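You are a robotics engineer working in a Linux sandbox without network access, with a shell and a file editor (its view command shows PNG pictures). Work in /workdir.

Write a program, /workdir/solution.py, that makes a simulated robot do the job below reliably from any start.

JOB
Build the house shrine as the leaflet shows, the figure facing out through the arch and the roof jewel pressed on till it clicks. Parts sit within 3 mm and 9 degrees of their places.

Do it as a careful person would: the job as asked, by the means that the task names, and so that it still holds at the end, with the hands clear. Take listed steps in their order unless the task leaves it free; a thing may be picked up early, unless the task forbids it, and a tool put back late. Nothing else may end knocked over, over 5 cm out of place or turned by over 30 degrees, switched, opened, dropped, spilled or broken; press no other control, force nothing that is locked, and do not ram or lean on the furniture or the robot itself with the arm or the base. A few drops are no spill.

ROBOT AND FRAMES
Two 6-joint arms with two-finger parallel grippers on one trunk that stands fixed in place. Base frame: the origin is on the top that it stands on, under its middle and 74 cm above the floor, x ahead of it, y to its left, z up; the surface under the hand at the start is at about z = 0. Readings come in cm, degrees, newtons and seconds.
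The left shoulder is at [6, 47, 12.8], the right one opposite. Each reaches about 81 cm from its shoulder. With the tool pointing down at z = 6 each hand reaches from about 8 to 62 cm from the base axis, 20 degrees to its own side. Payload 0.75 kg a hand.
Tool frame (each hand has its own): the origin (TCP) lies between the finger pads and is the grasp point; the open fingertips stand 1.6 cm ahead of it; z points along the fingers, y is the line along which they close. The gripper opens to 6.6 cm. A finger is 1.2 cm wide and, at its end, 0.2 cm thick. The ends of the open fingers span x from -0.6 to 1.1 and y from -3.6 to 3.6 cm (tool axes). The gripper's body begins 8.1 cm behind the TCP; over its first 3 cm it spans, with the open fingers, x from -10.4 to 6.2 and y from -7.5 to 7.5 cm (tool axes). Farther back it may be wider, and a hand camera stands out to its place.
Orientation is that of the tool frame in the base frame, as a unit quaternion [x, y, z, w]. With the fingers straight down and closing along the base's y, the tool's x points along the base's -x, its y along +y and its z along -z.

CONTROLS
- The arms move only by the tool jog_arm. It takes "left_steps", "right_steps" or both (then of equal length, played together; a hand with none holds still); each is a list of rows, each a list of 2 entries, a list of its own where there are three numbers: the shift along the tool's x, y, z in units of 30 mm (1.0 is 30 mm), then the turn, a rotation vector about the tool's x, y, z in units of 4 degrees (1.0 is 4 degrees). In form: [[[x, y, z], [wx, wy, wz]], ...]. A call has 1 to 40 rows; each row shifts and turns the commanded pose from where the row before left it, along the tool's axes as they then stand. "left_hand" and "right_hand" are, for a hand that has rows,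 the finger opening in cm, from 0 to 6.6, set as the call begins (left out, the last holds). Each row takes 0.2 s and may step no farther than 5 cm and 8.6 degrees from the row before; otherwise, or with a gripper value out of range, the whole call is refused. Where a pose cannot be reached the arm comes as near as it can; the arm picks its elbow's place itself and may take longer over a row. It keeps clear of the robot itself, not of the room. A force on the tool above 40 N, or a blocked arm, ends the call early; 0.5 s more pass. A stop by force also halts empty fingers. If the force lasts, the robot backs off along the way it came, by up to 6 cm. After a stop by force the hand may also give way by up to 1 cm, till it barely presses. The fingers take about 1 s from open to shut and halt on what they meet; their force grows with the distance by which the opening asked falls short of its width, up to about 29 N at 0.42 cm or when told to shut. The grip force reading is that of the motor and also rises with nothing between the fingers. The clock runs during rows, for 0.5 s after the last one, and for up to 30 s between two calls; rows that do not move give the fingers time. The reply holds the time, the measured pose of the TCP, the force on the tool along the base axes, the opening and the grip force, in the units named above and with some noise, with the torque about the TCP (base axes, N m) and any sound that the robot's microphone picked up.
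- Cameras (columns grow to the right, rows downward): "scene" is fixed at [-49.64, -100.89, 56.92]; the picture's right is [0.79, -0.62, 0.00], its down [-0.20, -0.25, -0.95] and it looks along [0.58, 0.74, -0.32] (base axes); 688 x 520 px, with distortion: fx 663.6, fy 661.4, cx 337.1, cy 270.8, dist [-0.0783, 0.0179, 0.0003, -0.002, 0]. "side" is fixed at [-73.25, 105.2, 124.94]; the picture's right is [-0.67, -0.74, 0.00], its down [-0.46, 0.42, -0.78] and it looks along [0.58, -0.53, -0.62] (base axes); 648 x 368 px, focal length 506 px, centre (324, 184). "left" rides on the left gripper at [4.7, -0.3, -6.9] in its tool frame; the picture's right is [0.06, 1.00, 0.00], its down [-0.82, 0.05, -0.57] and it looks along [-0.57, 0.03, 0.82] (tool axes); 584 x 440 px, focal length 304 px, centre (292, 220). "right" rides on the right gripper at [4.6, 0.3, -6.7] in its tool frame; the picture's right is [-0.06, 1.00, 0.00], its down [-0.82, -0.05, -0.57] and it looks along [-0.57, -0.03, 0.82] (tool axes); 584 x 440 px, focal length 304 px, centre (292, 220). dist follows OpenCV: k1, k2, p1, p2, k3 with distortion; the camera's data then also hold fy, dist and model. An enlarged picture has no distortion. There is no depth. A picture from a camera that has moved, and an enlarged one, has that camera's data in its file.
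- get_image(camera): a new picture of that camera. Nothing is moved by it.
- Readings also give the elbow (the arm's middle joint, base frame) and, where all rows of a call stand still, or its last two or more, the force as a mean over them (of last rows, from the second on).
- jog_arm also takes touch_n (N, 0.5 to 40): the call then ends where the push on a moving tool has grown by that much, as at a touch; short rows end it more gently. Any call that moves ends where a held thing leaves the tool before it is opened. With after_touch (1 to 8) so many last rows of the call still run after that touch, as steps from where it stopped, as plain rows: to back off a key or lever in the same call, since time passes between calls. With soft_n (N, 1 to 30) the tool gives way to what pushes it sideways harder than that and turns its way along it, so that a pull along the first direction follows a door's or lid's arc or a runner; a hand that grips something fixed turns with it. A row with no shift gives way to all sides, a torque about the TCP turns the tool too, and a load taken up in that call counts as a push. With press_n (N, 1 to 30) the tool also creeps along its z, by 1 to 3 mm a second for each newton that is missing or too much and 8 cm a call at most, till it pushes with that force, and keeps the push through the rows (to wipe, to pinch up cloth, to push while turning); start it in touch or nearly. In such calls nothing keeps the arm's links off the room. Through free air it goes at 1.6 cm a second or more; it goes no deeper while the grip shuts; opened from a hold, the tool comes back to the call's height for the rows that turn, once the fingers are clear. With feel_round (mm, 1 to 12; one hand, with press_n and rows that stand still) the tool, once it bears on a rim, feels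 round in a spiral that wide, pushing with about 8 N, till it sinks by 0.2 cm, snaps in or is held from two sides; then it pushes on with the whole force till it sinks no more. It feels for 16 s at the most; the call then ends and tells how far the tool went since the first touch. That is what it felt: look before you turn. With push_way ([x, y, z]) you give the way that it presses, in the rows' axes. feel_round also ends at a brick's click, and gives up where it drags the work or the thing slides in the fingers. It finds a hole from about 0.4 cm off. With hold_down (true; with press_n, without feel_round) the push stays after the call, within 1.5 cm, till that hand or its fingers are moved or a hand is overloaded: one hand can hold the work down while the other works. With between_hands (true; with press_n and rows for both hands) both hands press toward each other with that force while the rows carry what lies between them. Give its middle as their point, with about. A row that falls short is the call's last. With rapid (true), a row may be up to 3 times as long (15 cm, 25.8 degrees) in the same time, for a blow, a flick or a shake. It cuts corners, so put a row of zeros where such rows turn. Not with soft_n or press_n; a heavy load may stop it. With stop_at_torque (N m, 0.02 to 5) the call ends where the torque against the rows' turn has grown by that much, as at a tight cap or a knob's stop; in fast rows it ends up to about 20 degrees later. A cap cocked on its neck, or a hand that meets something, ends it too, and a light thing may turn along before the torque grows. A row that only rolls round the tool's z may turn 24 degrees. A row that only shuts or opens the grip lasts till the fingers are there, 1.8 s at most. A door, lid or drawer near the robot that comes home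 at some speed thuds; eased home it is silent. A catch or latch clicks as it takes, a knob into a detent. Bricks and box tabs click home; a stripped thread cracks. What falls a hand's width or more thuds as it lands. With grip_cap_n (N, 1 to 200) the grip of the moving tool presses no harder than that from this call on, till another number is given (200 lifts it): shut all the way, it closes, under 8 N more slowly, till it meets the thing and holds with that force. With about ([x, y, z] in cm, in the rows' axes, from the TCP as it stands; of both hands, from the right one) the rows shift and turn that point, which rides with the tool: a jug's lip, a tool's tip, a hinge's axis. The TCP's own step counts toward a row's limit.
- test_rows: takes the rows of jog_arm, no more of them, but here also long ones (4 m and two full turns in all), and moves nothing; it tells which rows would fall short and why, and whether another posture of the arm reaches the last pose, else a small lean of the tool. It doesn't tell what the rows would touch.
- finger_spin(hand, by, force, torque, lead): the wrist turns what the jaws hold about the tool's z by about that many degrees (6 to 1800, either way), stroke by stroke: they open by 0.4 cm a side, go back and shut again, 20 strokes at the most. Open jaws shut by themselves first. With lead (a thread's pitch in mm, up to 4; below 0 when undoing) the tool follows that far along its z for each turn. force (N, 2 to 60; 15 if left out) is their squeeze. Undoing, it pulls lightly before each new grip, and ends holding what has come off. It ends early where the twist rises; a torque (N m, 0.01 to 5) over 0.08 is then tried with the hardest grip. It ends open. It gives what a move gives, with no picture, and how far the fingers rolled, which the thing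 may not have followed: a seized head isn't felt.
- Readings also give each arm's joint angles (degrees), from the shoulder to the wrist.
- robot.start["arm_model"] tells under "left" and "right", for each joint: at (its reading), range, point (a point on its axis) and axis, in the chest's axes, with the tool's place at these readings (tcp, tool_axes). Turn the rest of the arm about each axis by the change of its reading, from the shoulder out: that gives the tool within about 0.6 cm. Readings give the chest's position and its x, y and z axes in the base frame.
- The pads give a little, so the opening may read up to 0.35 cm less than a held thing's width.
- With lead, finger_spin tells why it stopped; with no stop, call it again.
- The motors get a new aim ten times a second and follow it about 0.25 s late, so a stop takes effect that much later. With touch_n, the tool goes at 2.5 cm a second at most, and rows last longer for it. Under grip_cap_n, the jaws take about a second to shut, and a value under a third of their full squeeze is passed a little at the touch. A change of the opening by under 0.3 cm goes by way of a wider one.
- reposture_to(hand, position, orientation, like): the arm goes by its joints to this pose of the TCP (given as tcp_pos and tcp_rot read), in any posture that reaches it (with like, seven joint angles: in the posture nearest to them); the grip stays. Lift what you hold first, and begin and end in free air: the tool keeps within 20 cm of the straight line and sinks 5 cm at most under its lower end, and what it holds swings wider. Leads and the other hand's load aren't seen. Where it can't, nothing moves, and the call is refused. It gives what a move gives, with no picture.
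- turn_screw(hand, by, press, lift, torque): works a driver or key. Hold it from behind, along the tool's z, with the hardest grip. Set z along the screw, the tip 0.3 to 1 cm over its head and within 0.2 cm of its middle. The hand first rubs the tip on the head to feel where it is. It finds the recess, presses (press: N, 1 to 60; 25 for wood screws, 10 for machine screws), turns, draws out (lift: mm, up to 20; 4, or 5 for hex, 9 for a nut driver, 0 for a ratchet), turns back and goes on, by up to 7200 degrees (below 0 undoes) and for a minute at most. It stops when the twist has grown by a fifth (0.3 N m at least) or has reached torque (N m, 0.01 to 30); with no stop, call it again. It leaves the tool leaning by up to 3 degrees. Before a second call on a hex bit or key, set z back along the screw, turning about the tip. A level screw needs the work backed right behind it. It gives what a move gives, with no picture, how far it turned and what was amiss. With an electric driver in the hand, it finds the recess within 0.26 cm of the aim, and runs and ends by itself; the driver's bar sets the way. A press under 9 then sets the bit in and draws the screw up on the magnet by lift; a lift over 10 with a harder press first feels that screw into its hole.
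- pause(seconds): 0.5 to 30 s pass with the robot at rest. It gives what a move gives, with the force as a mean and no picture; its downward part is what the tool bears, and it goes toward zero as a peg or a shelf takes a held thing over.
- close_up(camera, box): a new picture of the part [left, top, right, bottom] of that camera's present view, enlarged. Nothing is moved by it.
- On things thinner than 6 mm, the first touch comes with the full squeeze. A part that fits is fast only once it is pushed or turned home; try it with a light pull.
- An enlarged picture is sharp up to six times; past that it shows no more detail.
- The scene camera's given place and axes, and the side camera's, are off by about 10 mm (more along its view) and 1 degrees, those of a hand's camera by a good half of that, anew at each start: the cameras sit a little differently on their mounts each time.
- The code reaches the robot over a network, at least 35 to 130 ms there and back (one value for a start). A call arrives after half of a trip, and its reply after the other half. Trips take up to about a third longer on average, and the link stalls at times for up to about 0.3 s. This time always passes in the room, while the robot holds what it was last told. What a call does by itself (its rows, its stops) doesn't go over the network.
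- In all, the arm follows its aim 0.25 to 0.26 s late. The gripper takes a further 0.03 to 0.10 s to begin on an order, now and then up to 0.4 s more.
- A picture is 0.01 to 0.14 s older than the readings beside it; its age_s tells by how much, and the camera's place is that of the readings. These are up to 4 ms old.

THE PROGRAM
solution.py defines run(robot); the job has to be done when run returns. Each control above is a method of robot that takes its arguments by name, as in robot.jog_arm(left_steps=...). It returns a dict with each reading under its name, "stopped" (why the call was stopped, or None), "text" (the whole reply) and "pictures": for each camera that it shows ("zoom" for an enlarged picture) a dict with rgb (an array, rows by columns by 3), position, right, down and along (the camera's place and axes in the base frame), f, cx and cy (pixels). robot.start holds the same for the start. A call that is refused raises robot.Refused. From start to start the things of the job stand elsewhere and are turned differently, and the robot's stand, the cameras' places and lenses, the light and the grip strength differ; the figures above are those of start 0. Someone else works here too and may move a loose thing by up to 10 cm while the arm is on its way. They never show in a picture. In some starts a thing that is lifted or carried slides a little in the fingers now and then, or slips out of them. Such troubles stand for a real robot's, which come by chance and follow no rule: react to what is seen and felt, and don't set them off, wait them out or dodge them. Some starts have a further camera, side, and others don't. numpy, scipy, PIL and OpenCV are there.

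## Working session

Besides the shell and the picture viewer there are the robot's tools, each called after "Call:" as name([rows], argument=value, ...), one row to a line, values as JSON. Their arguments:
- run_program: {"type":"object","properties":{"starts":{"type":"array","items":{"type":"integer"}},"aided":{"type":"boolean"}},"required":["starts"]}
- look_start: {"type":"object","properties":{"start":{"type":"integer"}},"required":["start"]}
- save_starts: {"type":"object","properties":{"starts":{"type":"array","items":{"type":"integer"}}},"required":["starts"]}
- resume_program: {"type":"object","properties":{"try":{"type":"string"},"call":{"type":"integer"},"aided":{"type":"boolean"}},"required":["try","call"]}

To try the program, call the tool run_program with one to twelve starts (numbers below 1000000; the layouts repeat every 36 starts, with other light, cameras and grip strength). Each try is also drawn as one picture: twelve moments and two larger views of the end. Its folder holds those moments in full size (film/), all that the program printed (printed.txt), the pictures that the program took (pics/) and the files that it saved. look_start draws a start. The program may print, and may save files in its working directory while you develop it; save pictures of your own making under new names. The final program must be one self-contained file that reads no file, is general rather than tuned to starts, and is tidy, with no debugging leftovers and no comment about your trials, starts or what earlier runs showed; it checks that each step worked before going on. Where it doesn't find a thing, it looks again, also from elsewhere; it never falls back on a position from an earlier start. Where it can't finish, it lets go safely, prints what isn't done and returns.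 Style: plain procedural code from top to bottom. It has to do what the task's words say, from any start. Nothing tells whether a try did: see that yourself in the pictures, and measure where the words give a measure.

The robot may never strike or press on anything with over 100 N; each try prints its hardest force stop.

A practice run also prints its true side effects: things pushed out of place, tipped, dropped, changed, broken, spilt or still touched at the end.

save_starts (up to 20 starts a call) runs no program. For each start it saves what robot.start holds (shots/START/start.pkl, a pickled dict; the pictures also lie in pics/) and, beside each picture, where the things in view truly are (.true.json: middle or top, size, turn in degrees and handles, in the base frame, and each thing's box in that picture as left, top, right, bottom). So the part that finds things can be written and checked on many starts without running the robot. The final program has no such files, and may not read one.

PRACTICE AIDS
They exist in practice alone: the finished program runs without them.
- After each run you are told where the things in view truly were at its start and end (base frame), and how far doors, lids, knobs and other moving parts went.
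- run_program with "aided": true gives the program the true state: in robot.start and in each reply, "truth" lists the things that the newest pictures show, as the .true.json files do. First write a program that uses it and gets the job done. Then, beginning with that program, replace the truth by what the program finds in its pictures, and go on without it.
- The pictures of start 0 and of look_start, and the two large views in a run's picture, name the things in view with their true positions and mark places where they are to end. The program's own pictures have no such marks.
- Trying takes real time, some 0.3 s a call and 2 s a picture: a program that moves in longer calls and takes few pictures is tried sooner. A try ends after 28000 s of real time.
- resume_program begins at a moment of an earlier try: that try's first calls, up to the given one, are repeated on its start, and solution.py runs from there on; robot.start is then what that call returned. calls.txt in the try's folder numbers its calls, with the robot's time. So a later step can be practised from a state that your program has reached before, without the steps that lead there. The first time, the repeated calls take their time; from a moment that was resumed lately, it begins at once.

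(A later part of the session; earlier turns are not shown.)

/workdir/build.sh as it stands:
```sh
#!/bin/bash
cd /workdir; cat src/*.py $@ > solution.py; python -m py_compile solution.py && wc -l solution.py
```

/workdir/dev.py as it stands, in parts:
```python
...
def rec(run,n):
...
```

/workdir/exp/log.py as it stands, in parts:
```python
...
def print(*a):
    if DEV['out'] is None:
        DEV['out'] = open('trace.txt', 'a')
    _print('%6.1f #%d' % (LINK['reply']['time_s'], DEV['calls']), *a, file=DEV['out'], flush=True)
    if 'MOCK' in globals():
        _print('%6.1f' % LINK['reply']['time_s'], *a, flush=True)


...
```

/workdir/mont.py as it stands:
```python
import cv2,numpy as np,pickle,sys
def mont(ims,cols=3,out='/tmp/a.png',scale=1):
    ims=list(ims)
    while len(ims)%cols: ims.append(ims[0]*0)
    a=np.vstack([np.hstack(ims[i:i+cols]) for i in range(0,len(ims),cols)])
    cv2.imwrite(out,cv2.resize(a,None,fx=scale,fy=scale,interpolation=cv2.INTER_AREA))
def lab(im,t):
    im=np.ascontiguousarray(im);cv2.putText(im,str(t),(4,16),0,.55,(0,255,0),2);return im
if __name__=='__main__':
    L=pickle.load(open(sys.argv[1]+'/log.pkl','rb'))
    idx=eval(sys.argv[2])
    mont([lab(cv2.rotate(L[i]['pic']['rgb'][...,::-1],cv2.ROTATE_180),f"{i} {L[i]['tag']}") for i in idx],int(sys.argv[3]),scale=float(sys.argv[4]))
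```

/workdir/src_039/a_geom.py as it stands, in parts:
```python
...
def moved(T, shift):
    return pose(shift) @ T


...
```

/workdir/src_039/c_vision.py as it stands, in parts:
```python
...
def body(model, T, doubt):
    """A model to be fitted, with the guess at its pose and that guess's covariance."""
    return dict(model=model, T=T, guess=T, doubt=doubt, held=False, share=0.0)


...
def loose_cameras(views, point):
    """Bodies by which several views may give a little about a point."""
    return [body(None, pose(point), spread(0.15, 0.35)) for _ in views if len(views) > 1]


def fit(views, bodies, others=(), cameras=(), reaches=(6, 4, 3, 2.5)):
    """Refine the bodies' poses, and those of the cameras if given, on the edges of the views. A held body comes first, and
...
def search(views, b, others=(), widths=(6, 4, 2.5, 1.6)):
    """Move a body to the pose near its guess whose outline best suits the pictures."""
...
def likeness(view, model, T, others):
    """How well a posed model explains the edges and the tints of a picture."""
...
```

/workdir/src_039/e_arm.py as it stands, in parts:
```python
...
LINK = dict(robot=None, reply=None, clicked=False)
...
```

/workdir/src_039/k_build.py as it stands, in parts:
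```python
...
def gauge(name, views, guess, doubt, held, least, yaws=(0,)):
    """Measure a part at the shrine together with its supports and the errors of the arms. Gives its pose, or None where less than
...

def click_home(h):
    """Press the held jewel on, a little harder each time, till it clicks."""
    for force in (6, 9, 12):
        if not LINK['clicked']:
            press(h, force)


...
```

View /tmp/a.png

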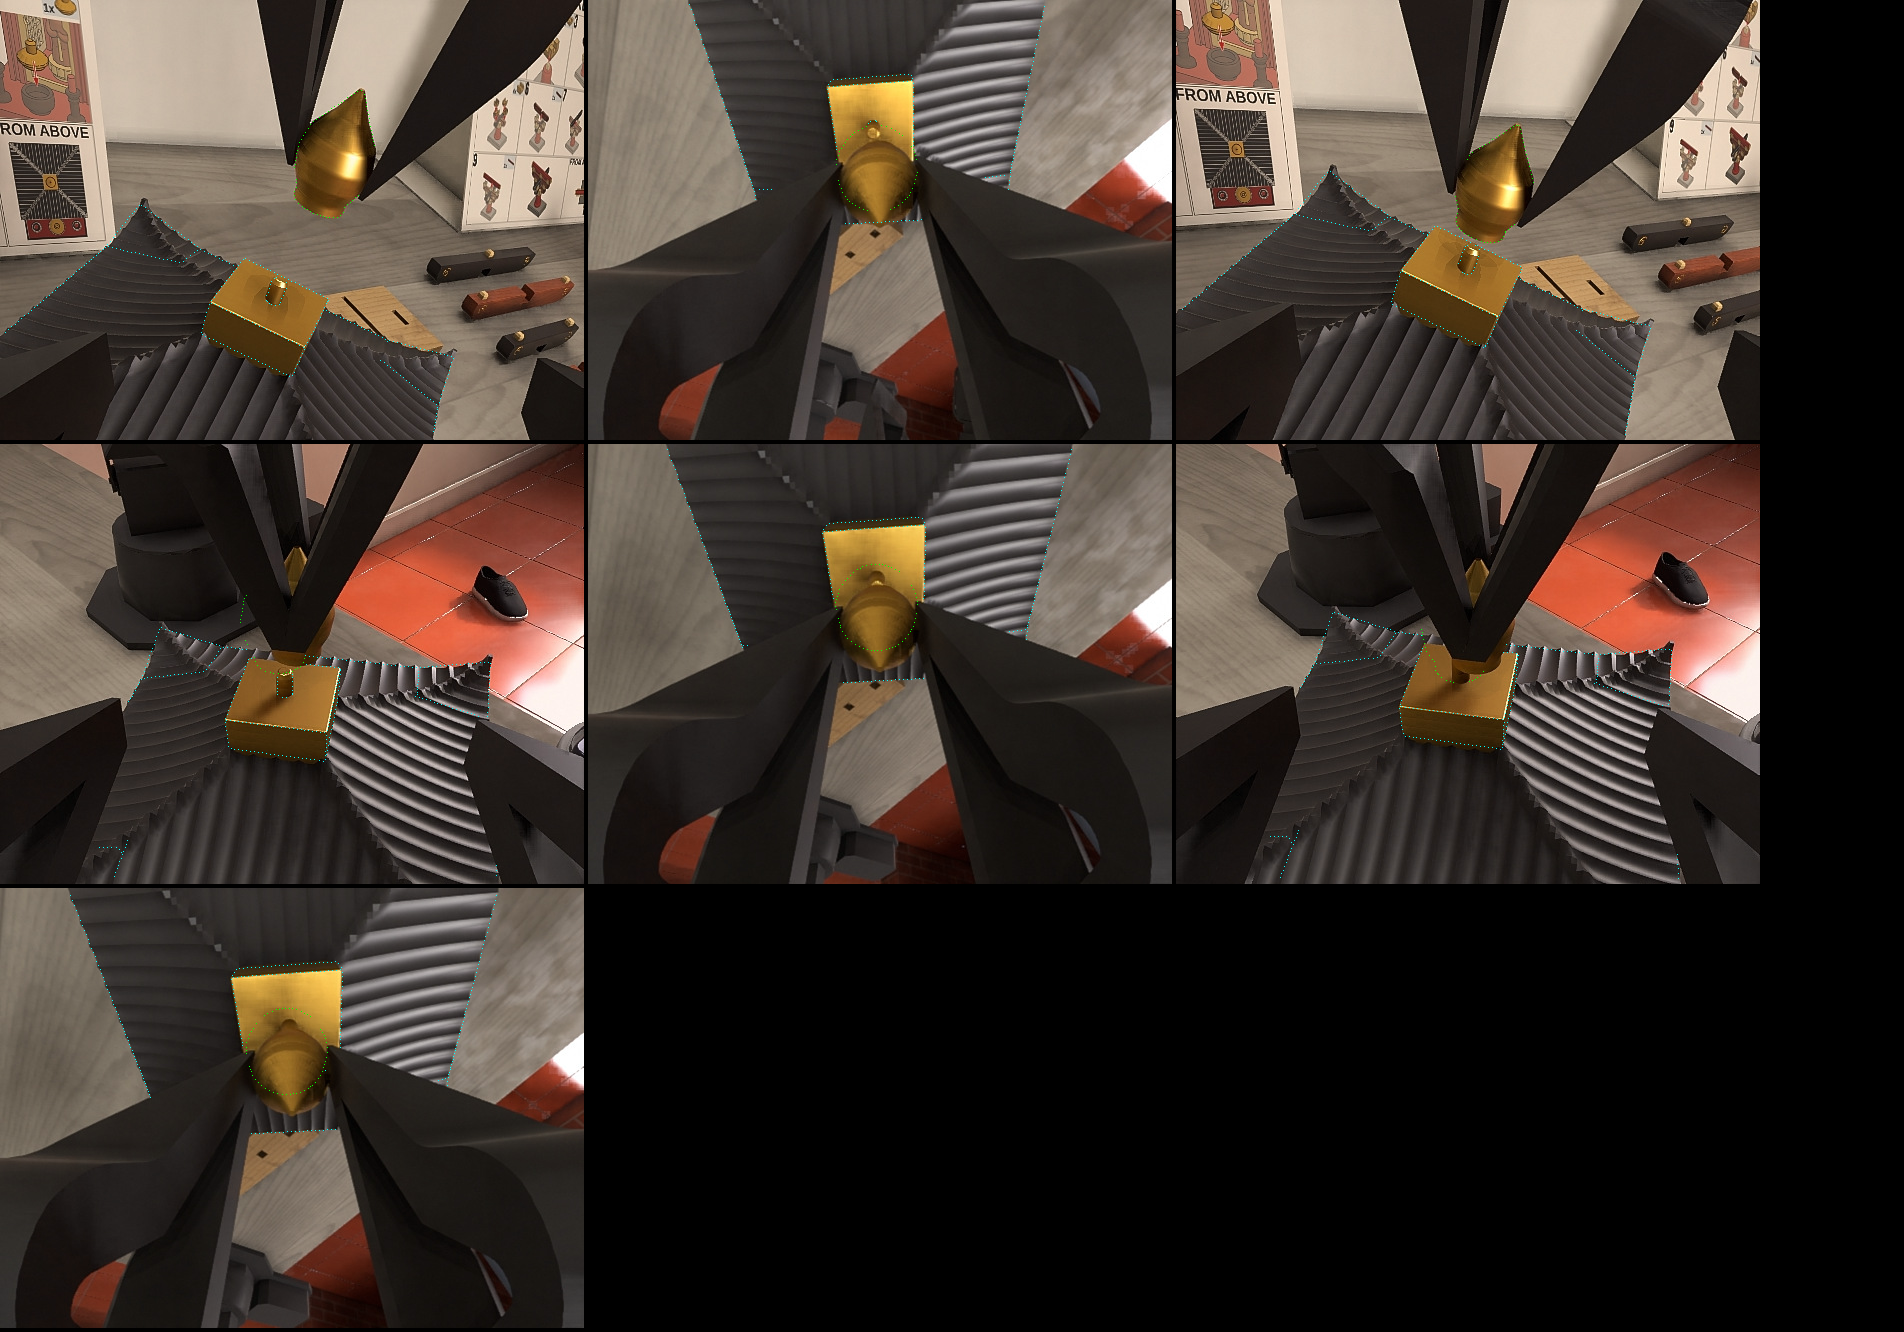

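```bash
cd /workdir; cat src/c_vision.py
```

```text
# ---------------------------------------------------------------- fitting models to pictures

COLOURS = dict(table=(125, 122, 116), red=(175, 55, 45), pit=(95, 25, 22), gold=(200, 150, 45), tan=(175, 145, 95),
               brown=(52, 40, 38), robe=(120, 52, 32), slate=(58, 58, 62), black=(32, 30, 30), paper=(200, 196, 190))
STUFFS = list(COLOURS)
KINDS = np.array([3, 0, 0, 1, 1, 2, 0, 2, 2, 3])
OPPONENT = np.array([[0.25, 0.25, 0.25], [1.0, -1.0, 0.0], [0.4, 0.4, -0.8]], np.float32)
SHADES = np.array([COLOURS[s] for s in STUFFS]) @ OPPONENT.T
RECENT = []


def project(view, points):
    c = (np.asarray(points, float) - view['T'][:3, 3]) @ view['T'][:3, :3]
    return c[..., :2] / np.maximum(c[..., 2:], 0.3) * view['f'] + view['c']


def rays(view, pixels):
    d = (np.asarray(pixels, float) - view['c']) / view['f']
    return np.concatenate([d, np.ones(d.shape[:-1] + (1,))], -1) @ view['T'][:3, :3].T


def cast(view, pixels, scene):
    """What each pixel shows of the scene, a list of (model, pose): depth, entry, material, normal."""
    (u, v), count = np.float32(pixels).T.copy(), len(pixels)
    depth, owner, stuff, normal = np.full(count, 1e3), np.full(count, -1), np.zeros(count, int), np.zeros((count, 3))
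    for n, (model, T) in enumerate(scene):
        local = dict(view, T=inv(T) @ view['T'])
        d, uv = rays(local, pixels).T.copy(), project(local, np.concatenate([piece['points'] for piece in model]))
        starts = np.cumsum([0] + [len(piece['points']) for piece in model[:-1]])
        for piece, (u0, v0), (u1, v1) in zip(model, np.minimum.reduceat(uv, starts).tolist(), np.maximum.reduceat(uv, starts).tolist()):
            near = np.flatnonzero((u >= u0) & (u <= u1) & (v >= v0) & (v <= v1))
            if not len(near):
                continue
            N = piece['planes'][:, :3]
            outside = N @ local['T'][:3, 3] + piece['planes'][:, 3]
            front, closing = outside > 0, (N / -(outside[:, None] + 1e-12)) @ d[:, near]
            if front.any():
                entry = closing[front].min(0)
                hit = (entry > closing[~front].max(0)) & (entry * depth[near] > 1)
                i = near[hit]
                depth[i], owner[i], stuff[i] = 1 / entry[hit], n, STUFFS.index(piece['stuff'])
                normal[i] = (N[front] @ T[:3, :3].T)[closing[front][:, hit].argmin(0)]
    return depth, owner, stuff, normal


def outline(view, model, T, others=(), spacing=5.0):
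    """Points along the model's visible edges, with their picture normals and the colour step expected there."""
    eye = apply(inv(T), view['T'][:3, 3])
    ends, source = [], []
    for n, piece in enumerate(model):
        front = piece['planes'][:, :3] @ eye + piece['planes'][:, 3] > 0
        e = piece['edges']
        e = e[(front[e[:, 2]] != front[e[:, 3]]) | (front[e[:, 2]] & piece['sharp'])]
        ends.append(piece['points'][e[:, :2]])
        source.append(np.c_[np.full(len(e), n), e[:, :2]])
    ends, source = np.concatenate(ends), np.concatenate(source)
    uv = project(view, apply(T, ends))
    length = np.linalg.norm(uv[:, 1] - uv[:, 0], axis=1)
    count = np.diff(np.r_[0, np.round(np.cumsum(np.minimum(length, 1500) / spacing))]).astype(int)
    edge = np.repeat(np.arange(len(ends)), count)
    t = (np.arange(len(edge)) - np.repeat(np.cumsum(count) - count, count) + 0.5) / count[edge]
    points = ends[edge, 0] + t[:, None] * (ends[edge, 1] - ends[edge, 0])
    across = unit(uv[edge, 1] - uv[edge, 0])[:, ::-1] * (1, -1)
    world = apply(T, points)
    at = project(view, world)
    far = (world - view['T'][:3, 3]) @ view['T'][:3, 2]
    keep = np.flatnonzero(np.all((at > 4) & (at < np.array(view['img'].shape[1::-1]) - 5), axis=1) & (far > 1))
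    points, across, at, far, edge, t = (a[keep] for a in (points, across, at, far, edge, t))
    scene = [(model, T)] + list(others)
    depth, owner, stuff, normal = (a.reshape((4, len(at)) + a.shape[1:]) for a in cast(
        view, np.concatenate([at + k * across for k in (-0.4, 0.4, -3, 3)]), scene))
    hidden = (depth[:2] < far - 0.25).any(0) | ((owner > 0) & (depth < far - 0.25)).any(0)
    own = ((owner[:2] == 0) & (np.abs(depth[:2] - far) < 0.6)).any(0)
    differs = (stuff[0] != stuff[1]) | (np.sum(normal[0] * normal[1], axis=1) < 0.7)
    keep = ~hidden & own & differs
    step, kinds = SHADES[stuff[1]] - SHADES[stuff[0]], KINDS[stuff[:2].T]
    round_ = np.array([piece['round'] for piece in model])[source[edge, 0]]
    return dict(points=points[keep], across=across[keep], step=step[keep], kinds=kinds[keep], round=round_[keep], source=source[edge][keep], t=t[keep])


def cached(view, key, make):
    """A picture derived from the view; the latest few are kept."""
    if key not in view['layers']:
        view['layers'][key] = make()
        RECENT.append((view['layers'], key))
        if len(RECENT) > 20:
            layers, old = RECENT.pop(0)
            layers.pop(old, None)
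    return view['layers'][key]


def layer(view, blur):
    """The picture in opponent colours, smoothed."""
    return cached(view, blur, lambda: cv2.GaussianBlur(view['img'].astype(np.float32) @ OPPONENT.T, (0, 0), blur))


def sample(image, pixels):
    pixels = (pixels - 0.5).astype(np.float32)
    return cv2.remap(image, pixels[..., 0], pixels[..., 1], cv2.INTER_LINEAR, borderMode=cv2.BORDER_REPLICATE)


def edge_likeness(change, step):
    """The size of changes of colour, counted less where they go against each mark's expected step."""
    size = np.sqrt(np.einsum('...k,...k', change, change))
    agree = np.einsum('...k,...k', change, np.float32(unit(step))) / (size + 1e-6)
    return size * np.where(np.any(step, axis=-1), np.clip(0.25 + 1.25 * agree, 0.1, 1), np.float32(0.7))


def edge_strength(view, marks, at, reach):
    """How much each place along each normal looks like the expected edge."""
    stride = max(0.5, reach / 16)
    offsets = np.arange(-reach - stride, reach + 1.5 * stride, stride)
    line = at[:, None] + offsets[None, :, None] * marks['across'][:, None]
    image = layer(view, 0.8 if stride < 1 else 1.5)
    side = marks['across'][:, None, ::-1] * (1.5, -1.5)
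    profile = (sample(image, line) + sample(image, line + side) + sample(image, line - side)) / 3
    slope = (profile[:, 2:] - profile[:, :-2]) / np.float32(2 * stride) / (profile[:, :, 0].mean(1) + 25)[:, None, None]
    return offsets[1:-1], edge_likeness(slope, marks['step'][:, None])


def match(view, marks, T, reach):
    """For each mark, the offset of the likeliest edge within reach, and a weight."""
    at = project(view, apply(T, marks['points']))
    offsets, raw = edge_strength(view, marks, at, reach)
    peak = np.zeros(raw.shape, bool)
    peak[:, 1:-1] = (raw[:, 1:-1] >= raw[:, :-2]) & (raw[:, 1:-1] > raw[:, 2:])
    score = peak * raw / (raw + 0.05) * np.exp(-0.5 * (offsets / (0.8 * reach)) ** 2)
    i, k = np.arange(len(at)), np.clip(score.argmax(1), 1, len(offsets) - 2)
    a, b, c = raw[i, k - 1], raw[i, k], raw[i, k + 1]
    offset = offsets[k] + np.clip(0.5 * (a - c) / np.minimum(a - 2 * b + c, -1e-9), -1, 1) * (offsets[1] - offsets[0])
    weight = peak[i, k] * np.clip((b - 0.008) / 0.03, 0, 1)
    return at + offset[:, None] * marks['across'], weight


def pixel_rates(view, points, across, centre):
    """How far points move along their picture normals for a shift of their body and a turn about centre."""
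    R = view['T'][:3, :3]
    c = (points - view['T'][:3, 3]) @ R
    g = np.c_[across, -np.sum(across * c[:, :2], axis=1) / c[:, 2]] * (view['f'] / c[:, 2:]) @ R.T
    return np.c_[g, np.cross(points - centre, g)]


def levered(lever, axes=np.eye(3)):
    """The step of a pose for a shift along and a turn about axes that lie at lever from its origin."""
    A = np.kron(np.eye(2), axes)
    A[:3, 3:] = np.cross(lever, axes.T).T
    return A


def spread(shift, turn, axes=np.eye(3), lever=(0, 0, 0)):
    """The covariance of a pose known to so many cm and degrees."""
    A = levered(lever, axes)
    return A @ np.diag(np.r_[np.broadcast_to(shift, 3), np.radians(np.broadcast_to(turn, 3))] ** 2) @ A.T


def body(model, T, doubt):
    """A model to be fitted, with the guess at its pose and that guess's covariance."""
    return dict(model=model, T=T, guess=T, doubt=doubt, held=False, share=0.0)


def placed(b, view):
    """A body's pose when the picture was taken: a held one has drifted with its hand since."""
    return view['drift'] @ b['T'] if b['held'] else b['T']


def move_view(view, M):
    view['T'], view['hand'] = M @ view['T'], [(model, M @ T) for model, T in view['hand']]


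def loose_cameras(views, point):
    """Bodies by which several views may give a little about a point."""
    return [body(None, pose(point), spread(0.15, 0.35)) for _ in views if len(views) > 1]


def fit(views, bodies, others=(), cameras=(), reaches=(6, 4, 3, 2.5)):
    """Refine the bodies' poses, and those of the cameras if given, on the edges of the views. A held body comes first, and
    rides with the last camera. Each body is told the share of its edges that was found. Gives the covariance of all poses."""
    everything = bodies + list(cameras)
    links = np.eye(6 * len(everything))
    if bodies[0]['held']:
        links[:6, -6:] = -levered((cameras[-1]['T'] - bodies[0]['T'])[:3, 3])
    prior = links.T @ block_diag(*[np.linalg.inv(b['doubt']) for b in everything]) @ links
    for reach in reaches:
        found = []
        for (i, b), (j, view) in product(enumerate(bodies), enumerate(views)):
            rest = [(c['model'], c['T']) for c in bodies if c is not b]
            marks = outline(view, b['model'], placed(b, view), rest + list(others) + view['hand'])
            if len(marks['t']) > 5 and (i == 0 or view['anchored']):
                found.append((i, j, marks) + match(view, marks, placed(b, view), reach))
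        for _ in range(4):
            H, g = prior.copy(), prior @ np.concatenate([between(b['T'], b['guess']) for b in everything])
            tally = np.zeros((len(bodies), len(views), 2))
            for i, j, marks, target, weight in found:
                T = placed(bodies[i], views[j])
                points = apply(T, marks['points'])
                miss = np.sum((target - project(views[j], points)) * marks['across'], axis=1)
                J = np.zeros((len(miss), len(everything), 6))
                J[:, i] = pixel_rates(views[j], points, marks['across'], T[:3, 3])
                J[:, i, 3:] -= np.outer(marks['round'] * (J[:, i, 3:] @ T[:3, 2]), T[:3, 2])
                if cameras:
                    J[:, len(bodies) + j] = -pixel_rates(views[j], points, marks['across'], cameras[j]['T'][:3, 3])
                J, w = J.reshape(len(miss), -1), weight / (1 + (miss / (0.3 * reach)) ** 2) ** 2 / (1.0 + 0.02 * len(miss))
                H, g = H + J.T @ (J * w[:, None]), g + J.T @ (w * miss)
                tally[i, j] = np.sum(weight * (np.abs(miss) < 1.5)), len(miss)
            for n, (b, step) in enumerate(zip(everything, np.linalg.solve(H, g).reshape(-1, 6))):
                b['T'], before = nudge(b['T'], step), b['T']
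                if n >= len(bodies):
                    move_view(views[n - len(bodies)], b['T'] @ inv(before))
    for b, counts in zip(bodies, tally):
        b['share'], b['counts'] = counts[:, 0].sum() / max(counts[:, 1].sum(), 10), counts
    return np.linalg.inv(H)


def ramp(x, low, high):
    return np.clip((x - low) / (high - low), 0, 1)


def sharp_tints(view):
    r, g, b = cv2.split(cv2.GaussianBlur(view['img'].astype(np.float32), (0, 0), 0.7) / view['white'])
    warm, sunny = (r - g) / (r + g + 0.25), (g - b) / (g + b + 0.25)
    lit = ramp(r, 0.36, 0.5)
    red = ramp(warm, 0.08, 0.16) * ramp(warm - 0.8 * sunny, -0.02, 0.04) * lit
    yellow = ramp(sunny, 0.05, 0.11) * (lit - red)
    dark = ramp(-(r + g + b) / 3, -0.66, -0.46) * (1 - red - yellow)
    return cv2.merge([red, yellow, dark, ramp(b, 0.9, 1.6)])


def tints(view, blur):
    """How reddish, yellowish, dark and bright each pixel is."""
    return cached(view, ('tints', blur), lambda: cv2.GaussianBlur(cached(view, 'tints', lambda: sharp_tints(view)), (0, 0), blur))


def agreement(view, marks, T, steps, width):
    """For each step of the pose, how well the tints on both sides of the outline suit the model, and how marked an edge lies between them."""
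    use = slice(None, None, 1 + len(marks['t']) // 160)
    arms, kinds, step = marks['points'][use] @ T[:3, :3].T, marks['kinds'][use], marks['step'][use]
    if len(arms) < 4:
        return np.zeros((2, len(steps)))
    turns = Rotation.from_rotvec(steps[:, 3:]).as_matrix()
    at = np.float32(project(view, arms @ turns.transpose(0, 2, 1) + (T[:3, 3] + steps[:, :3])[:, None]))
    across, blur = np.float32(marks['across'][use] * width), round(width * 0.5, 1)
    inside = np.all((at > 0) & (at < view['img'].shape[1::-1]), axis=2)
    wanted = np.diff(np.eye(4)[kinds] * (1, 1, 1, 0), axis=1)[:, 0]
    size = np.abs(wanted).sum(1, keepdims=True)
    change = sample(tints(view, blur), at + across) - sample(tints(view, blur), at - across)
    suits = np.sum(inside * np.einsum('hnk,nk->hn', change, np.float32(wanted / np.maximum(size, 1))), axis=1) / max(np.sum(size > 0), 1)
    ahead, behind = (sample(layer(view, blur), at + across * side) for side in (0.7, -0.7))
    raw = edge_likeness((ahead - behind) / ((ahead + behind)[..., :1] / 2 + 25), step)
    return np.array([suits, np.mean(inside * raw / (raw + 0.2), axis=1)])


def search(views, b, others=(), widths=(6, 4, 2.5, 1.6)):
    """Move a body to the pose near its guess whose outline best suits the pictures."""
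    dice = np.random.default_rng(0)
    root, prior = np.linalg.cholesky(b['doubt']).T, np.linalg.inv(b['doubt'])
    steps = np.r_[np.zeros((1, 6)), dice.normal(size=(1500, 6)) @ root * dice.uniform(0.5, 1.4, (1500, 1))]
    for n, width in enumerate(widths):
        T, here = b['T'], between(b['guess'], b['T'])
        suits, edges = np.mean([agreement(v, outline(v, b['model'], T, list(others) + v['hand']), T, steps - here, width) for v in views], axis=0)
        order = np.argsort(0.004 * np.sum(steps @ prior * steps, axis=1) - 0.6 * suits - edges)[:20]
        b['T'], b['suits'], elite = nudge(b['guess'], steps[order[0]]), suits[order[0]], steps[order]
        steps = np.r_[elite, np.repeat(elite, 30, axis=0) + dice.normal(size=(600, 6)) @ root * 0.35 * 0.55 ** n]


def locate(views, model, guess, doubt, others=()):
    """Search for a model near a guess, then fit it. Gives the body."""
    b = dict(body(model, guess, doubt), views=[dict(view) for view in views])
    search(views, b, others)
    fit(b['views'], [b], others, loose_cameras(views, b['T'][:3, 3]))
    return b


def likeness(view, model, T, others):
    """How well a posed model explains the edges and the tints of a picture."""
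    scene, size = list(others) + view['hand'], np.array(view['img'].shape[1::-1])
    marks = outline(view, model, T, scene, 3)
    if len(marks['t']) < 6:
        return 0.0
    at = project(view, apply(T, marks['points']))
    edges = edge_strength(view, marks, at, 1.5)[1].max(1)
    pixels = np.stack(np.meshgrid(*np.linspace(*np.clip([at.min(0) - 6, at.max(0) + 6], 1, size - 1), 32).T), -1)
    _, owner, stuff, _ = cast(view, pixels.reshape(-1, 2), [(model, T)] + scene)
    wrong = np.abs(sample(tints(view, 1.0), pixels).reshape(-1, 4) - np.eye(4)[KINDS[stuff]]) @ (2, 4, 0, 0)
    return np.mean(edges / (edges + 0.03)) - np.mean(wrong * (owner == 0))


def recognise(views, model, guess, doubt, yaws, others=()):
    """Locate a model at each of several turns about its own axis; gives the likeliest body."""
    first = locate(views, model, guess, doubt, others)
    if len(yaws) == 1:
        return first
    lean = 0.3 if lean_of(guess) < 8 else 2.0
    doubt = spread(np.minimum(np.sqrt(np.diag(doubt)[:3]), 0.25), 0) + spread(0, (lean, lean, 5), first['T'][:3, :3])
    found = [locate(views, model, first['T'] @ flat(0, 0, 0, yaw), doubt, others) for yaw in yaws]
    best = max(found, key=lambda b: sum(likeness(view, model, b['T'], others) for view in b['views']))
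    best['guess'] = best['T']
    fit(best['views'], [best], others, loose_cameras(views, best['T'][:3, 3]), (4, 4, 3, 2.5))
    return best
```

```bash
cd /workdir; cat > t.py <<'EOF'
import re,glob
from collections import defaultdict
import numpy as np
D=defaultdict(list)
for p in sorted(glob.glob('runs/03[489]_*/trace.txt')):
    for l in open(p):
        m=re.search(r'gauge (\d+) (\D+?)( \d)? ([+-]+) (OK|LOW) (\S+) \[([^]]*)\] moved \[([^]]*)\] off \[([^]]*)\]',l)
        if m:
            D[m[2]].append((p[5:18],int(m[1]),float(m[6]),np.array(m[7].split(),float),np.array(m[8].split(),float),np.array(m[9].split(),float)))
for k,v in D.items():
    mins=np.array([x[3].min() for x in v]);sh=np.array([x[2] for x in v])
    print(k,len(v),'share pct',np.percentile(sh,[2,10,50]).round(2),'min view',np.percentile(mins,[2,10,50]).round(2),'n<.35',(mins<.35).sum())
for k in ('jewel','lid','bowl','candlestick','figure','lotus'):
    for x in D[k]:
        if x[3].min()<.36: print(k,*x[:4],x[4][:3],x[5][:3])
EOF
python t.py | cut -c1-150 | head -90
```

```text
halo 100 share pct [0.47 0.67 0.8 ] min view [0.25 0.51 0.68] n<.35 4
lotus 128 share pct [0.45 0.81 0.88] min view [0.29 0.73 0.85] n<.35 4
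figure 96 share pct [0.54 0.63 0.72] min view [0.37 0.56 0.66] n<.35 1
post 391 share pct [0.73 0.83 0.91] min view [0.64 0.75 0.86] n<.35 1
plain 234 share pct [0.53 0.62 0.75] min view [0.43 0.49 0.65] n<.35 2
lattice 390 share pct [0.62 0.68 0.77] min view [0.39 0.51 0.65] n<.35 3
arch 179 share pct [0.52 0.59 0.7 ] min view [0.41 0.5  0.65] n<.35 2
bowl 91 share pct [0.88 0.91 0.94] min view [0.78 0.84 0.92] n<.35 0
candlestick 176 share pct [0.8  0.86 0.91] min view [0.66 0.78 0.88] n<.35 0
lid 88 share pct [0.83 0.88 0.91] min view [0.79 0.82 0.89] n<.35 0
ceiling 88 share pct [0.91 0.93 0.97] min view [0.83 0.88 0.95] n<.35 0
roof 88 share pct [0.69 0.72 0.76] min view [0.63 0.67 0.73] n<.35 0
jewel 72 share pct [0.16 0.55 0.75] min view [0.08 0.32 0.6 ] n<.35 11
jewel 034_start2031 133 0.52 [0.32 0.74] [-0.1   0.03 -0.08] [-0.29  0.    2.77]
jewel 034_start2031 134 0.51 [0.4  0.3  0.76] [-0.   -0.02 -0.  ] [ 0.03 -0.07  2.01]
jewel 034_start2049 114 0.55 [0.35 0.74] [-0.1   0.01  0.01] [ 0.01 -0.07  3.39]
jewel 038_start5057 117 0.63 [0.33 0.92] [ 0.15 -0.06 -0.02] [0.15 0.08 3.79]
jewel 039_start6020 122 0.66 [0.34 1.  ] [ 0.07 -0.03  0.03] [-0.03 -0.11  3.85]
jewel 039_start6034 119 0.68 [0.96 0.32] [-0.14 -0.43 -0.19] [-0.19 -0.44  3.57]
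jewel 039_start6034 120 0.51 [0.98 0.18 0.24] [ 0.01 -0.08 -0.06] [ 0.   -0.16  1.42]
jewel 039_start6034 121 0.28 [0.12 0.35] [-0.07 -0.04  0.02] [ 0.02 -0.06  0.6 ]
jewel 039_start6034 122 0.17 [0.18 0.15] [ 0.04 -0.03 -0.04] [ 0.04 -0.03 -0.04]
jewel 039_start6034 123 0.12 [0.16 0.01 0.19] [ 0.34 -0.04  0.02] [ 0.34 -0.04  0.02]
jewel 039_start6034 124 0.16 [0.05 0.24 0.15] [ 0.54  0.46 -0.87] [ 0.54  0.46 -0.87]
jewel 039_start6037 121 0.59 [0.61 0.19 0.78] [-0.06  0.18  0.04] [-0.02  0.25  1.93]
figure 034_start2027 34 0.52 [0.67 0.35] [ 0.03 -0.   -0.02] [-0.01  0.02 -0.04]
figure 034_start2039 28 0.7 [0.7 0. ] [-0.01  0.05  0.06] [ 0.07 -0.05  0.06]
lotus 038_start5041 24 0.27 [0.27 0.27] [0.01 0.03 0.08] [-0.09  0.52  0.57]
lotus 038_start5041 25 0.34 [0.29 0.35] [-0.12  0.17  0.34] [0.1  0.59 2.41]
lotus 038_start5041 26 0.46 [0.27 0.43 0.55] [-0.14 -0.01  0.28] [-0.05  0.46  2.58]
lotus 038_start5041 28 0.48 [0.64 0.28 0.56] [ 0.05 -0.23 -0.05] [ 0.03 -0.24  1.96]
```

```bash
cd /workdir; cat > t.py <<'EOF'
import dev
from dev import *
import glob,sys
G=dev.__dict__
old=G['recognise']
def spy(views, model, guess, doubt, yaws, others=()):
    a=old(views, model, guess, doubt, yaws, others)
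    out=[a]
    ax=views[-1]['hand'][0][1][:3,0]
    for s in (0,-.35,.35):
        b=dict(body(model,guess,doubt),views=[dict(v) for v in views]);b['T']=moved(guess,s*ax)
        fit(b['views'],[b],others,loose_cameras(views,b['T'][:3,3]),(9,6,4,3,2.5))
        out.append(b)
    print('  ',' | '.join('x%+.2f z%+.2f sh %.2f lk %.2f'%((b['T']-guess)[:3,3]@ax,(b['T']-guess)[2,3],b['share'],np.mean([likeness(v,model,b['T'],others) for v in b['views']])) for b in out))
    return a
G['recognise']=spy
for run in sorted(glob.glob('runs/03[489]_*')):
    for p in sorted(glob.glob(run+'/rec/*gauge_jewel*'))[:2]:
        n=int(p.split('/')[-1][:3]);print(run[5:],n,end='')
        R=rec(run[5:],n);gauge(R['name'],R['views'],R['guess'],R['doubt'],R['held'],R['least'],R['yaws'])
EOF
OMP_NUM_THREADS=1 python t.py 2>&1 | cut -c1-170
```

```text
034_start2027 122   x-0.06 z+0.05 sh 0.89 lk 0.40 | x-0.06 z+0.05 sh 0.89 lk 0.40 | x-0.17 z-0.05 sh 0.82 lk 0.38 | x+0.23 z+0.17 sh 0.50 lk 0.28
034_start2027 123   x-0.05 z+0.01 sh 0.83 lk 0.40 | x-0.06 z+0.01 sh 0.85 lk 0.40 | x-0.09 z+0.01 sh 0.75 lk 0.28 | x+0.05 z+0.05 sh 0.63 lk 0.32
034_start2031 133   x-0.04 z+0.11 sh 0.76 lk 0.53 | x-0.12 z+0.07 sh 0.56 lk 0.39 | x-0.04 z+0.11 sh 0.76 lk 0.52 | x+0.22 z-0.01 sh 0.51 lk 0.33
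034_start2031 134   x+0.07 z+0.08 sh 0.76 lk 0.60 | x+0.05 z+0.02 sh 0.67 lk 0.51 | x-0.06 z+0.02 sh 0.47 lk 0.18 | x+0.12 z-0.01 sh 0.58 lk 0.48
034_start2035 123   x+0.00 z+0.14 sh 0.76 lk 0.45 | x+0.00 z+0.10 sh 0.80 lk 0.46 | x-0.21 z+0.00 sh 0.40 lk 0.10 | x+0.25 z+0.00 sh 0.55 lk 0.25
034_start2035 124   x+0.02 z+0.05 sh 0.87 lk 0.62 | x+0.02 z+0.05 sh 0.87 lk 0.61 | x-0.14 z+0.03 sh 0.41 lk 0.20 | x+0.19 z-0.06 sh 0.51 lk 0.24
034_start2039 118   x-0.08 z-0.04 sh 0.68 lk 0.27 | x-0.07 z-0.04 sh 0.58 lk 0.27 | x-0.20 z-0.04 sh 0.46 lk 0.04 | x+0.39 z-0.02 sh 0.37 lk -0.08
034_start2039 119   x-0.02 z+0.03 sh 0.84 lk 0.40 | x-0.01 z+0.04 sh 0.83 lk 0.41 | x-0.16 z+0.05 sh 0.57 lk 0.04 | x+0.09 z+0.01 sh 0.60 lk 0.09
034_start2042 126   x-0.08 z+0.16 sh 0.73 lk 0.43 | x-0.13 z+0.03 sh 0.74 lk 0.28 | x-0.12 z+0.04 sh 0.76 lk 0.28 | x+0.31 z+0.02 sh 0.49 lk 0.27
034_start2042 127   x+0.01 z+0.07 sh 0.85 lk 0.55 | x+0.00 z+0.04 sh 0.77 lk 0.48 | x-0.03 z-0.01 sh 0.59 lk 0.28 | x+0.07 z+0.06 sh 0.54 lk 0.46
034_start2046 128   x-0.06 z+0.08 sh 0.80 lk 0.31 | x-0.06 z+0.09 sh 0.81 lk 0.31 | x-0.36 z-0.23 sh 0.78 lk 0.27 | x+0.09 z-0.05 sh 0.33 lk 0.10
034_start2046 129   x-0.04 z+0.02 sh 0.88 lk 0.43 | x-0.01 z+0.01 sh 0.76 lk 0.44 | x-0.16 z+0.01 sh 0.53 lk 0.14 | x+0.08 z-0.04 sh 0.39 lk 0.20
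034_start2049 114   x-0.06 z+0.15 sh 0.69 lk 0.46 | x-0.07 z+0.06 sh 0.66 lk 0.37 | x-0.08 z+0.07 sh 0.64 lk 0.37 | x+0.14 z-0.10 sh 0.42 lk 0.21
034_start2049 115   x+0.03 z+0.03 sh 0.81 lk 0.51 | x+0.02 z+0.03 sh 0.78 lk 0.50 | x-0.00 z+0.05 sh 0.65 lk 0.43 | x+0.14 z-0.05 sh 0.52 lk 0.40
038_start5041 150   x+0.09 z-0.06 sh 0.77 lk 0.43 | x+0.09 z-0.06 sh 0.75 lk 0.43 | x+0.01 z+0.10 sh 0.54 lk 0.33 | x+0.25 z-0.12 sh 0.58 lk 0.37
038_start5041 151   x+0.07 z+0.02 sh 0.84 lk 0.56 | x+0.07 z+0.02 sh 0.84 lk 0.56 | x-0.07 z-0.05 sh 0.51 lk 0.28 | x+0.14 z-0.01 sh 0.68 lk 0.53
038_start5043 120   x-0.00 z+0.08 sh 0.78 lk 0.46 | x-0.01 z+0.08 sh 0.79 lk 0.47 | x-0.00 z+0.08 sh 0.77 lk 0.46 | x+0.27 z-0.02 sh 0.60 lk 0.28
038_start5043 121   x+0.06 z+0.02 sh 0.81 lk 0.52 | x+0.02 z+0.02 sh 0.81 lk 0.52 | x-0.10 z+0.06 sh 0.71 lk 0.25 | x+0.09 z-0.04 sh 0.56 lk 0.41
038_start5046 129   x-0.02 z+0.17 sh 0.77 lk 0.31 | x+0.01 z+0.05 sh 0.66 lk 0.15 | x-0.25 z-0.20 sh 0.58 lk 0.09 | x+0.13 z-0.04 sh 0.40 lk -0.01
038_start5046 130   x-0.02 z+0.00 sh 0.66 lk 0.23 | x-0.03 z+0.02 sh 0.67 lk 0.24 | x-0.10 z-0.01 sh 0.53 lk 0.10 | x+0.06 z+0.02 sh 0.40 lk 0.15
038_start5052 137   x-0.02 z+0.11 sh 0.77 lk 0.23 | x-0.01 z+0.11 sh 0.80 lk 0.23 | x-0.11 z+0.05 sh 0.57 lk 0.19 | x+0.12 z+0.15 sh 0.52 lk 0.08
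038_start5052 138   x+0.00 z-0.02 sh 0.81 lk 0.08 | x-0.00 z-0.02 sh 0.81 lk 0.08 | x-0.12 z+0.02 sh 0.53 lk -0.15 | x+0.16 z+0.06 sh 0.50 lk -0.15
038_start5055 118   x-0.01 z-0.01 sh 0.83 lk 0.52 | x-0.01 z-0.02 sh 0.81 lk 0.52 | x-0.08 z+0.16 sh 0.53 lk 0.25 | x+0.32 z-0.06 sh 0.64 lk 0.30
038_start5055 119   x+0.02 z-0.04 sh 0.86 lk 0.54 | x+0.02 z-0.04 sh 0.87 lk 0.54 | x-0.11 z+0.07 sh 0.48 lk 0.09 | x+0.06 z-0.04 sh 0.79 lk 0.54
038_start5057 117   x+0.04 z+0.07 sh 0.69 lk 0.29 | x-0.06 z+0.07 sh 0.61 lk 0.27 | x-0.09 z+0.02 sh 0.62 lk 0.23 | x+0.24 z-0.05 sh 0.40 lk 0.08
038_start5057 118   x+0.02 z+0.05 sh 0.73 lk 0.48 | x+0.02 z+0.05 sh 0.72 lk 0.48 | x-0.17 z+0.02 sh 0.40 lk 0.02 | x+0.11 z+0.02 sh 0.56 lk 0.43
038_start5061 116   x+0.03 z+0.17 sh 0.77 lk 0.38 | x+0.08 z+0.06 sh 0.72 lk 0.22 | x-0.22 z-0.23 sh 0.70 lk 0.17 | x+0.27 z+0.10 sh 0.49 lk 0.08
038_start5061 117   x-0.01 z+0.05 sh 0.77 lk 0.55 | x-0.01 z+0.05 sh 0.78 lk 0.55 | x-0.03 z+0.05 sh 0.66 lk 0.50 | x+0.09 z+0.04 sh 0.41 lk 0.31
039_start6012 119   x-0.04 z+0.17 sh 0.90 lk 0.46 | x+0.06 z+0.13 sh 0.70 lk 0.33 | x-0.36 z-0.08 sh 0.71 lk 0.36 | x+0.25 z+0.15 sh 0.34 lk 0.15
039_start6012 120   x-0.04 z+0.00 sh 0.85 lk 0.65 | x-0.03 z+0.00 sh 0.85 lk 0.65 | x-0.11 z-0.02 sh 0.47 lk 0.34 | x+0.02 z+0.01 sh 0.62 lk 0.52
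039_start6016 124   x+0.02 z+0.13 sh 0.84 lk 0.53 | x-0.03 z+0.11 sh 0.78 lk 0.50 | x-0.04 z+0.07 sh 0.67 lk 0.39 | x+0.24 z-0.02 sh 0.61 lk 0.29
039_start6016 125   x+0.03 z+0.03 sh 0.78 lk 0.55 | x+0.03 z+0.02 sh 0.79 lk 0.55 | x-0.06 z+0.08 sh 0.53 lk 0.27 | x+0.03 z+0.03 sh 0.79 lk 0.55
039_start6020 122   x-0.02 z+0.14 sh 0.72 lk 0.25 | x-0.03 z+0.13 sh 0.69 lk 0.26 | x-0.30 z+0.00 sh 0.50 lk 0.01 | x+0.15 z+0.05 sh 0.36 lk 0.05
039_start6020 123   x-0.02 z+0.04 sh 0.84 lk 0.47 | x-0.02 z+0.04 sh 0.80 lk 0.48 | x-0.03 z+0.03 sh 0.63 lk 0.39 | x+0.10 z+0.02 sh 0.30 lk 0.14
039_start6028 116   x+0.12 z-0.01 sh 0.82 lk 0.23 | x+0.12 z-0.01 sh 0.82 lk 0.23 | x-0.08 z+0.12 sh 0.43 lk 0.05 | x+0.33 z-0.10 sh 0.57 lk 0.18
039_start6028 117   x+0.04 z+0.04 sh 0.80 lk 0.32 | x+0.04 z+0.04 sh 0.81 lk 0.32 | x-0.05 z+0.08 sh 0.57 lk 0.22 | x+0.09 z+0.02 sh 0.68 lk 0.32
039_start6030 135   x+0.10 z-0.10 sh 0.74 lk 0.39 | x+0.11 z-0.10 sh 0.77 lk 0.39 | x-0.19 z+0.17 sh 0.39 lk -0.04 | x+0.11 z-0.12 sh 0.82 lk 0.39
039_start6030 136   x+0.04 z+0.03 sh 0.78 lk 0.41 | x+0.01 z+0.01 sh 0.75 lk 0.44 | x-0.10 z+0.08 sh 0.36 lk 0.09 | x+0.10 z-0.01 sh 0.65 lk 0.39
039_start6034 119   x+0.43 z-0.06 sh 0.77 lk 0.55 | x+0.10 z+0.05 sh 0.84 lk 0.48 | x-0.07 z+0.03 sh 0.62 lk 0.40 | x+0.31 z+0.01 sh 0.68 lk 0.44
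039_start6034 120   x+0.06 z-0.02 sh 0.61 lk 0.18 | x+0.02 z+0.02 sh 0.63 lk 0.12 | x-0.19 z+0.05 sh 0.84 lk 0.28 | x+0.15 z-0.03 sh 0.57 lk 0.13
039_start6036 119   x+0.05 z+0.07 sh 0.81 lk 0.32 | x+0.04 z+0.07 sh 0.81 lk 0.32 | x-0.21 z+0.01 sh 0.56 lk 0.24 | x+0.26 z-0.01 sh 0.59 lk 0.23
039_start6036 120   x+0.06 z+0.07 sh 0.82 lk 0.40 | x+0.02 z+0.03 sh 0.70 lk 0.29 | x-0.14 z+0.04 sh 0.34 lk -0.16 | x+0.17 z+0.05 sh 0.48 lk 0.14
039_start6037 120   x-0.06 z+0.20 sh 0.77 lk 0.24 | x-0.02 z+0.14 sh 0.65 lk 0.19 | x-0.21 z+0.00 sh 0.59 lk 0.20 | x+0.07 z-0.23 sh 0.35 lk -0.00
039_start6037 121   x-0.13 z+0.03 sh 0.53 lk 0.15 | x+0.03 z-0.00 sh 0.63 lk 0.12 | x-0.19 z+0.07 sh 0.50 lk -0.01 | x+0.12 z-0.03 sh 0.45 lk 0.12
```

```bash
cd /workdir; python - <<'EOF'
p='src/k_build.py';s=open(p).read()
old='''        click_home(h)
        return True
'''
assert s.count(old)==1
open(p,'w').write(s.replace(old,'''        click_home(h)
        return LINK['clicked'] or up < 0.25
'''))
EOF
sed -n '/===== plain/,/===== lattice 2/p' runs/039_start6030/trace.txt | grep -v poise | sed 's/ sd \[[^]]*\]//; s/  */ /g' | cut -c1-200 | grep -B9 "feed_panel False"
```

```text
 856.4 #510 sink 13.00: 12.97 [ 0. 0.07 -0.29 -0.6 0.11] fz 1.1
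 858.2 #511 sink 13.00: 12.80 [ 0.01 0.16 -0.23 -0.53 0.28] fz 2.2
 863.2 #516 gauge 54 plain +++ OK 0.71 [0.85 0.65 0.67] moved [ 0.24 -0.05 0.07 -0.14 -0.42 0.06] off [ 0.23 0.12 12.83 -0.36 -0.79 0.66] [-0. 0.06] [ 0.03 -0.05]
 866.2 #517 sink 12.70: 12.96 [ 0.07 0.09 -0.05 -0.72 0.12] fz 1.7
 869.0 #518 sink 11.90: 11.98 [ 0.02 -0.16 -0.19 -0.38 0.1 ] fz 2.0
 869.0 #520 gauge 55 plain ++ OK 0.67 [0.67 0.65] moved [-0.04 -0.04 0.01 -0.19 0.12 -0.15] off [-0.01 -0.18 11.98 -0.38 -0.26 -0.09] [-0.02 0.03] [ 0.03 -0.06]
 871.5 #521 sink 11.77: 11.96 [ 0.06 0.06 0.05 -0.46 0.4 ] fz 0.0
 873.1 #522 sink 11.59: 11.61 [ 0.05 0.11 0.15 -0.38 0.32] fz 2.7
 873.1 #524 gauge 56 plain ++ OK 0.65 [0.67 0.59] moved [-0.03 -0.02 0.02 -0.19 0.24 -0. ] off [ 0.1 0.03 11.61 -0.04 -0.14 -0.61] [-0.21 0.04] [0.07 0.08]
 873.1 #524 >> feed_panel False
--
 883.4 #533 gauge 58 plain ++ OK 0.68 [0.72 0.59] moved [-0.03 -0.02 0.01 -0.06 0.12 -0.02] off [-0.05 0.17 13.37 0.27 -0.03 0.03] [-0.02 0.04] [ 0.02 -0.05]
 886.1 #534 sink 12.70: 12.91 [-0.05 -0.09 -0.22 0.16 0.14] fz 1.9
 888.9 #535 sink 11.90: 12.16 [ 0.05 -0.01 0.03 0.23 0.16] fz 2.5
 888.9 #537 gauge 59 plain ++ OK 0.66 [0.68 0.61] moved [ 0.03 0.02 -0.02 -0.02 -0.03 -0.06] off [ 0.08 0.02 12.15 0.01 0.2 -0.03] [-0.03 0.03] [ 0.02 -0.04]
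 891.5 #538 sink 11.93: 11.97 [0.05 0.07 0.09 0.28 0.19] fz 6.7
 891.5 #540 gauge 60 plain ++ OK 0.65 [0.68 0.59] moved [-0.04 -0. -0. 0.01 0.28 -0.09] off [-0. 0.06 11.97 0.1 0.56 0.09] [0.01 0.05] [ 0.02 -0.04]
 894.0 #541 sink 11.75: 11.95 [0.11 0.05 0.01 0.31 0.01] fz 4.8
 895.6 #542 sink 11.58: 11.55 [0.15 0.27 0.54 0.35 0.48] fz 6.4
 895.6 #544 gauge 61 plain ++ OK 0.63 [0.65 0.6 ] moved [-1.15 -0. 0.08 -0.05 6.23 0.16] off [-0.26 0.4 11.63 0.35 6.6 -2.27] [-1.49 -0.31] [0.02 0.04]
 895.6 #544 >> feed_panel False
--
 990.0 #608 sink 13.00: 13.16 [ 0.14 -0.18 -0.72 -0.4 0.06] fz 1.7
 991.8 #609 sink 13.00: 13.03 [ 0.1 0.18 0.08 -0.43 -0.05] fz 2.5
 993.5 #610 sink 13.00: 12.84 [ 0. 0.07 0.09 -0.21 0.06] fz 1.3
 998.1 #615 gauge 71 lattice 1 +++ OK 0.75 [0.85 0.79 0.6 ] moved [ 0.01 0.16 0.11 0.49 -0.16 0.07] off [-0.01 0.25 12.91 0.59 -0.25 0.18] [-0.05 0.04] [0.01 0.01]
1001.2 #616 sink 12.70: 12.60 [-0.07 0.02 -0.08 0.13 -0.05] fz 2.6
1004.0 #617 sink 11.90: 12.07 [ 0.04 -0.03 0.03 0.01 0.17] fz 9.6
1004.0 #619 gauge 72 lattice 1 ++ OK 0.71 [0.81 0.6 ] moved [ 0.01 0.03 -0.02 0.06 0.04 0.03] off [ 0. 0.04 12.03 0.08 0.04 -0.29] [-0.03 0.03] [ 0.08 -0.06]
1006.7 #620 sink 11.83: 12.05 [0.04 0.02 0.08 0.04 0.2 ] fz 7.0
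1008.3 #621 sink 11.68: 12.04 [ 0.07 0.01 -0.04 -0.18 0.2 ] fz 11.2
1008.3 #621 >> feed_panel False
--
1010.1 #624 gauge 73 lattice 1 ++ OK 0.70 [0.81 0.58] moved [-0.03 -0.01 -0.01 0.03 0.24 0.06] off [-0.05 0.06 13.92 -0.12 0.3 0.25] [-0.02 0.02] [ 0.03 -0.01]
1015.3 #627 sink 13.00: 13.37 [ 0.12 -0.11 -0.28 -0.73 -0.11] fz 2.3
1017.1 #628 sink 13.00: 13.01 [-0. -0.09 -0.6 -0.14 0.01] fz 2.7
1018.9 #629 sink 13.00: 12.92 [-0.02 0.01 -0.14 -0.28 0.01] fz 2.0
1018.9 #631 gauge 74 lattice 1 ++ OK 0.71 [0.81 0.59] moved [-0.01 0.04 0. 0.1 -0. 0.01] off [-0.03 0.05 12.91 -0.04 -0.28 0.03] [-0.02 0.02] [ 0.04 -0.02]
1021.8 #632 sink 12.70: 12.34 [-0.04 0.12 0.08 -0.06 -0.09] fz 2.0
1024.6 #633 sink 11.90: 12.00 [ 0.17 -0.12 -0.28 -0.39 0.25] fz 8.3
1024.6 #635 gauge 75 lattice 1 ++ OK 0.71 [0.82 0.58] moved [-0.02 0.03 -0. 0.39 0.05 0.04] off [ 0.12 -0.1 12. 0.11 -0.34 0.4 ] [0.02 0.04] [ 0.06 -0. ]
1027.2 #636 sink 11.78: 11.99 [ 0.12 -0.08 0.11 -0.34 0.29] fz 11.1
1027.2 #636 >> feed_panel False
```

```bash
cd /workdir; ./build.sh exp/log.py; rm -rf src_040; cp -r src src_040
```

```text
2534 solution.py
```

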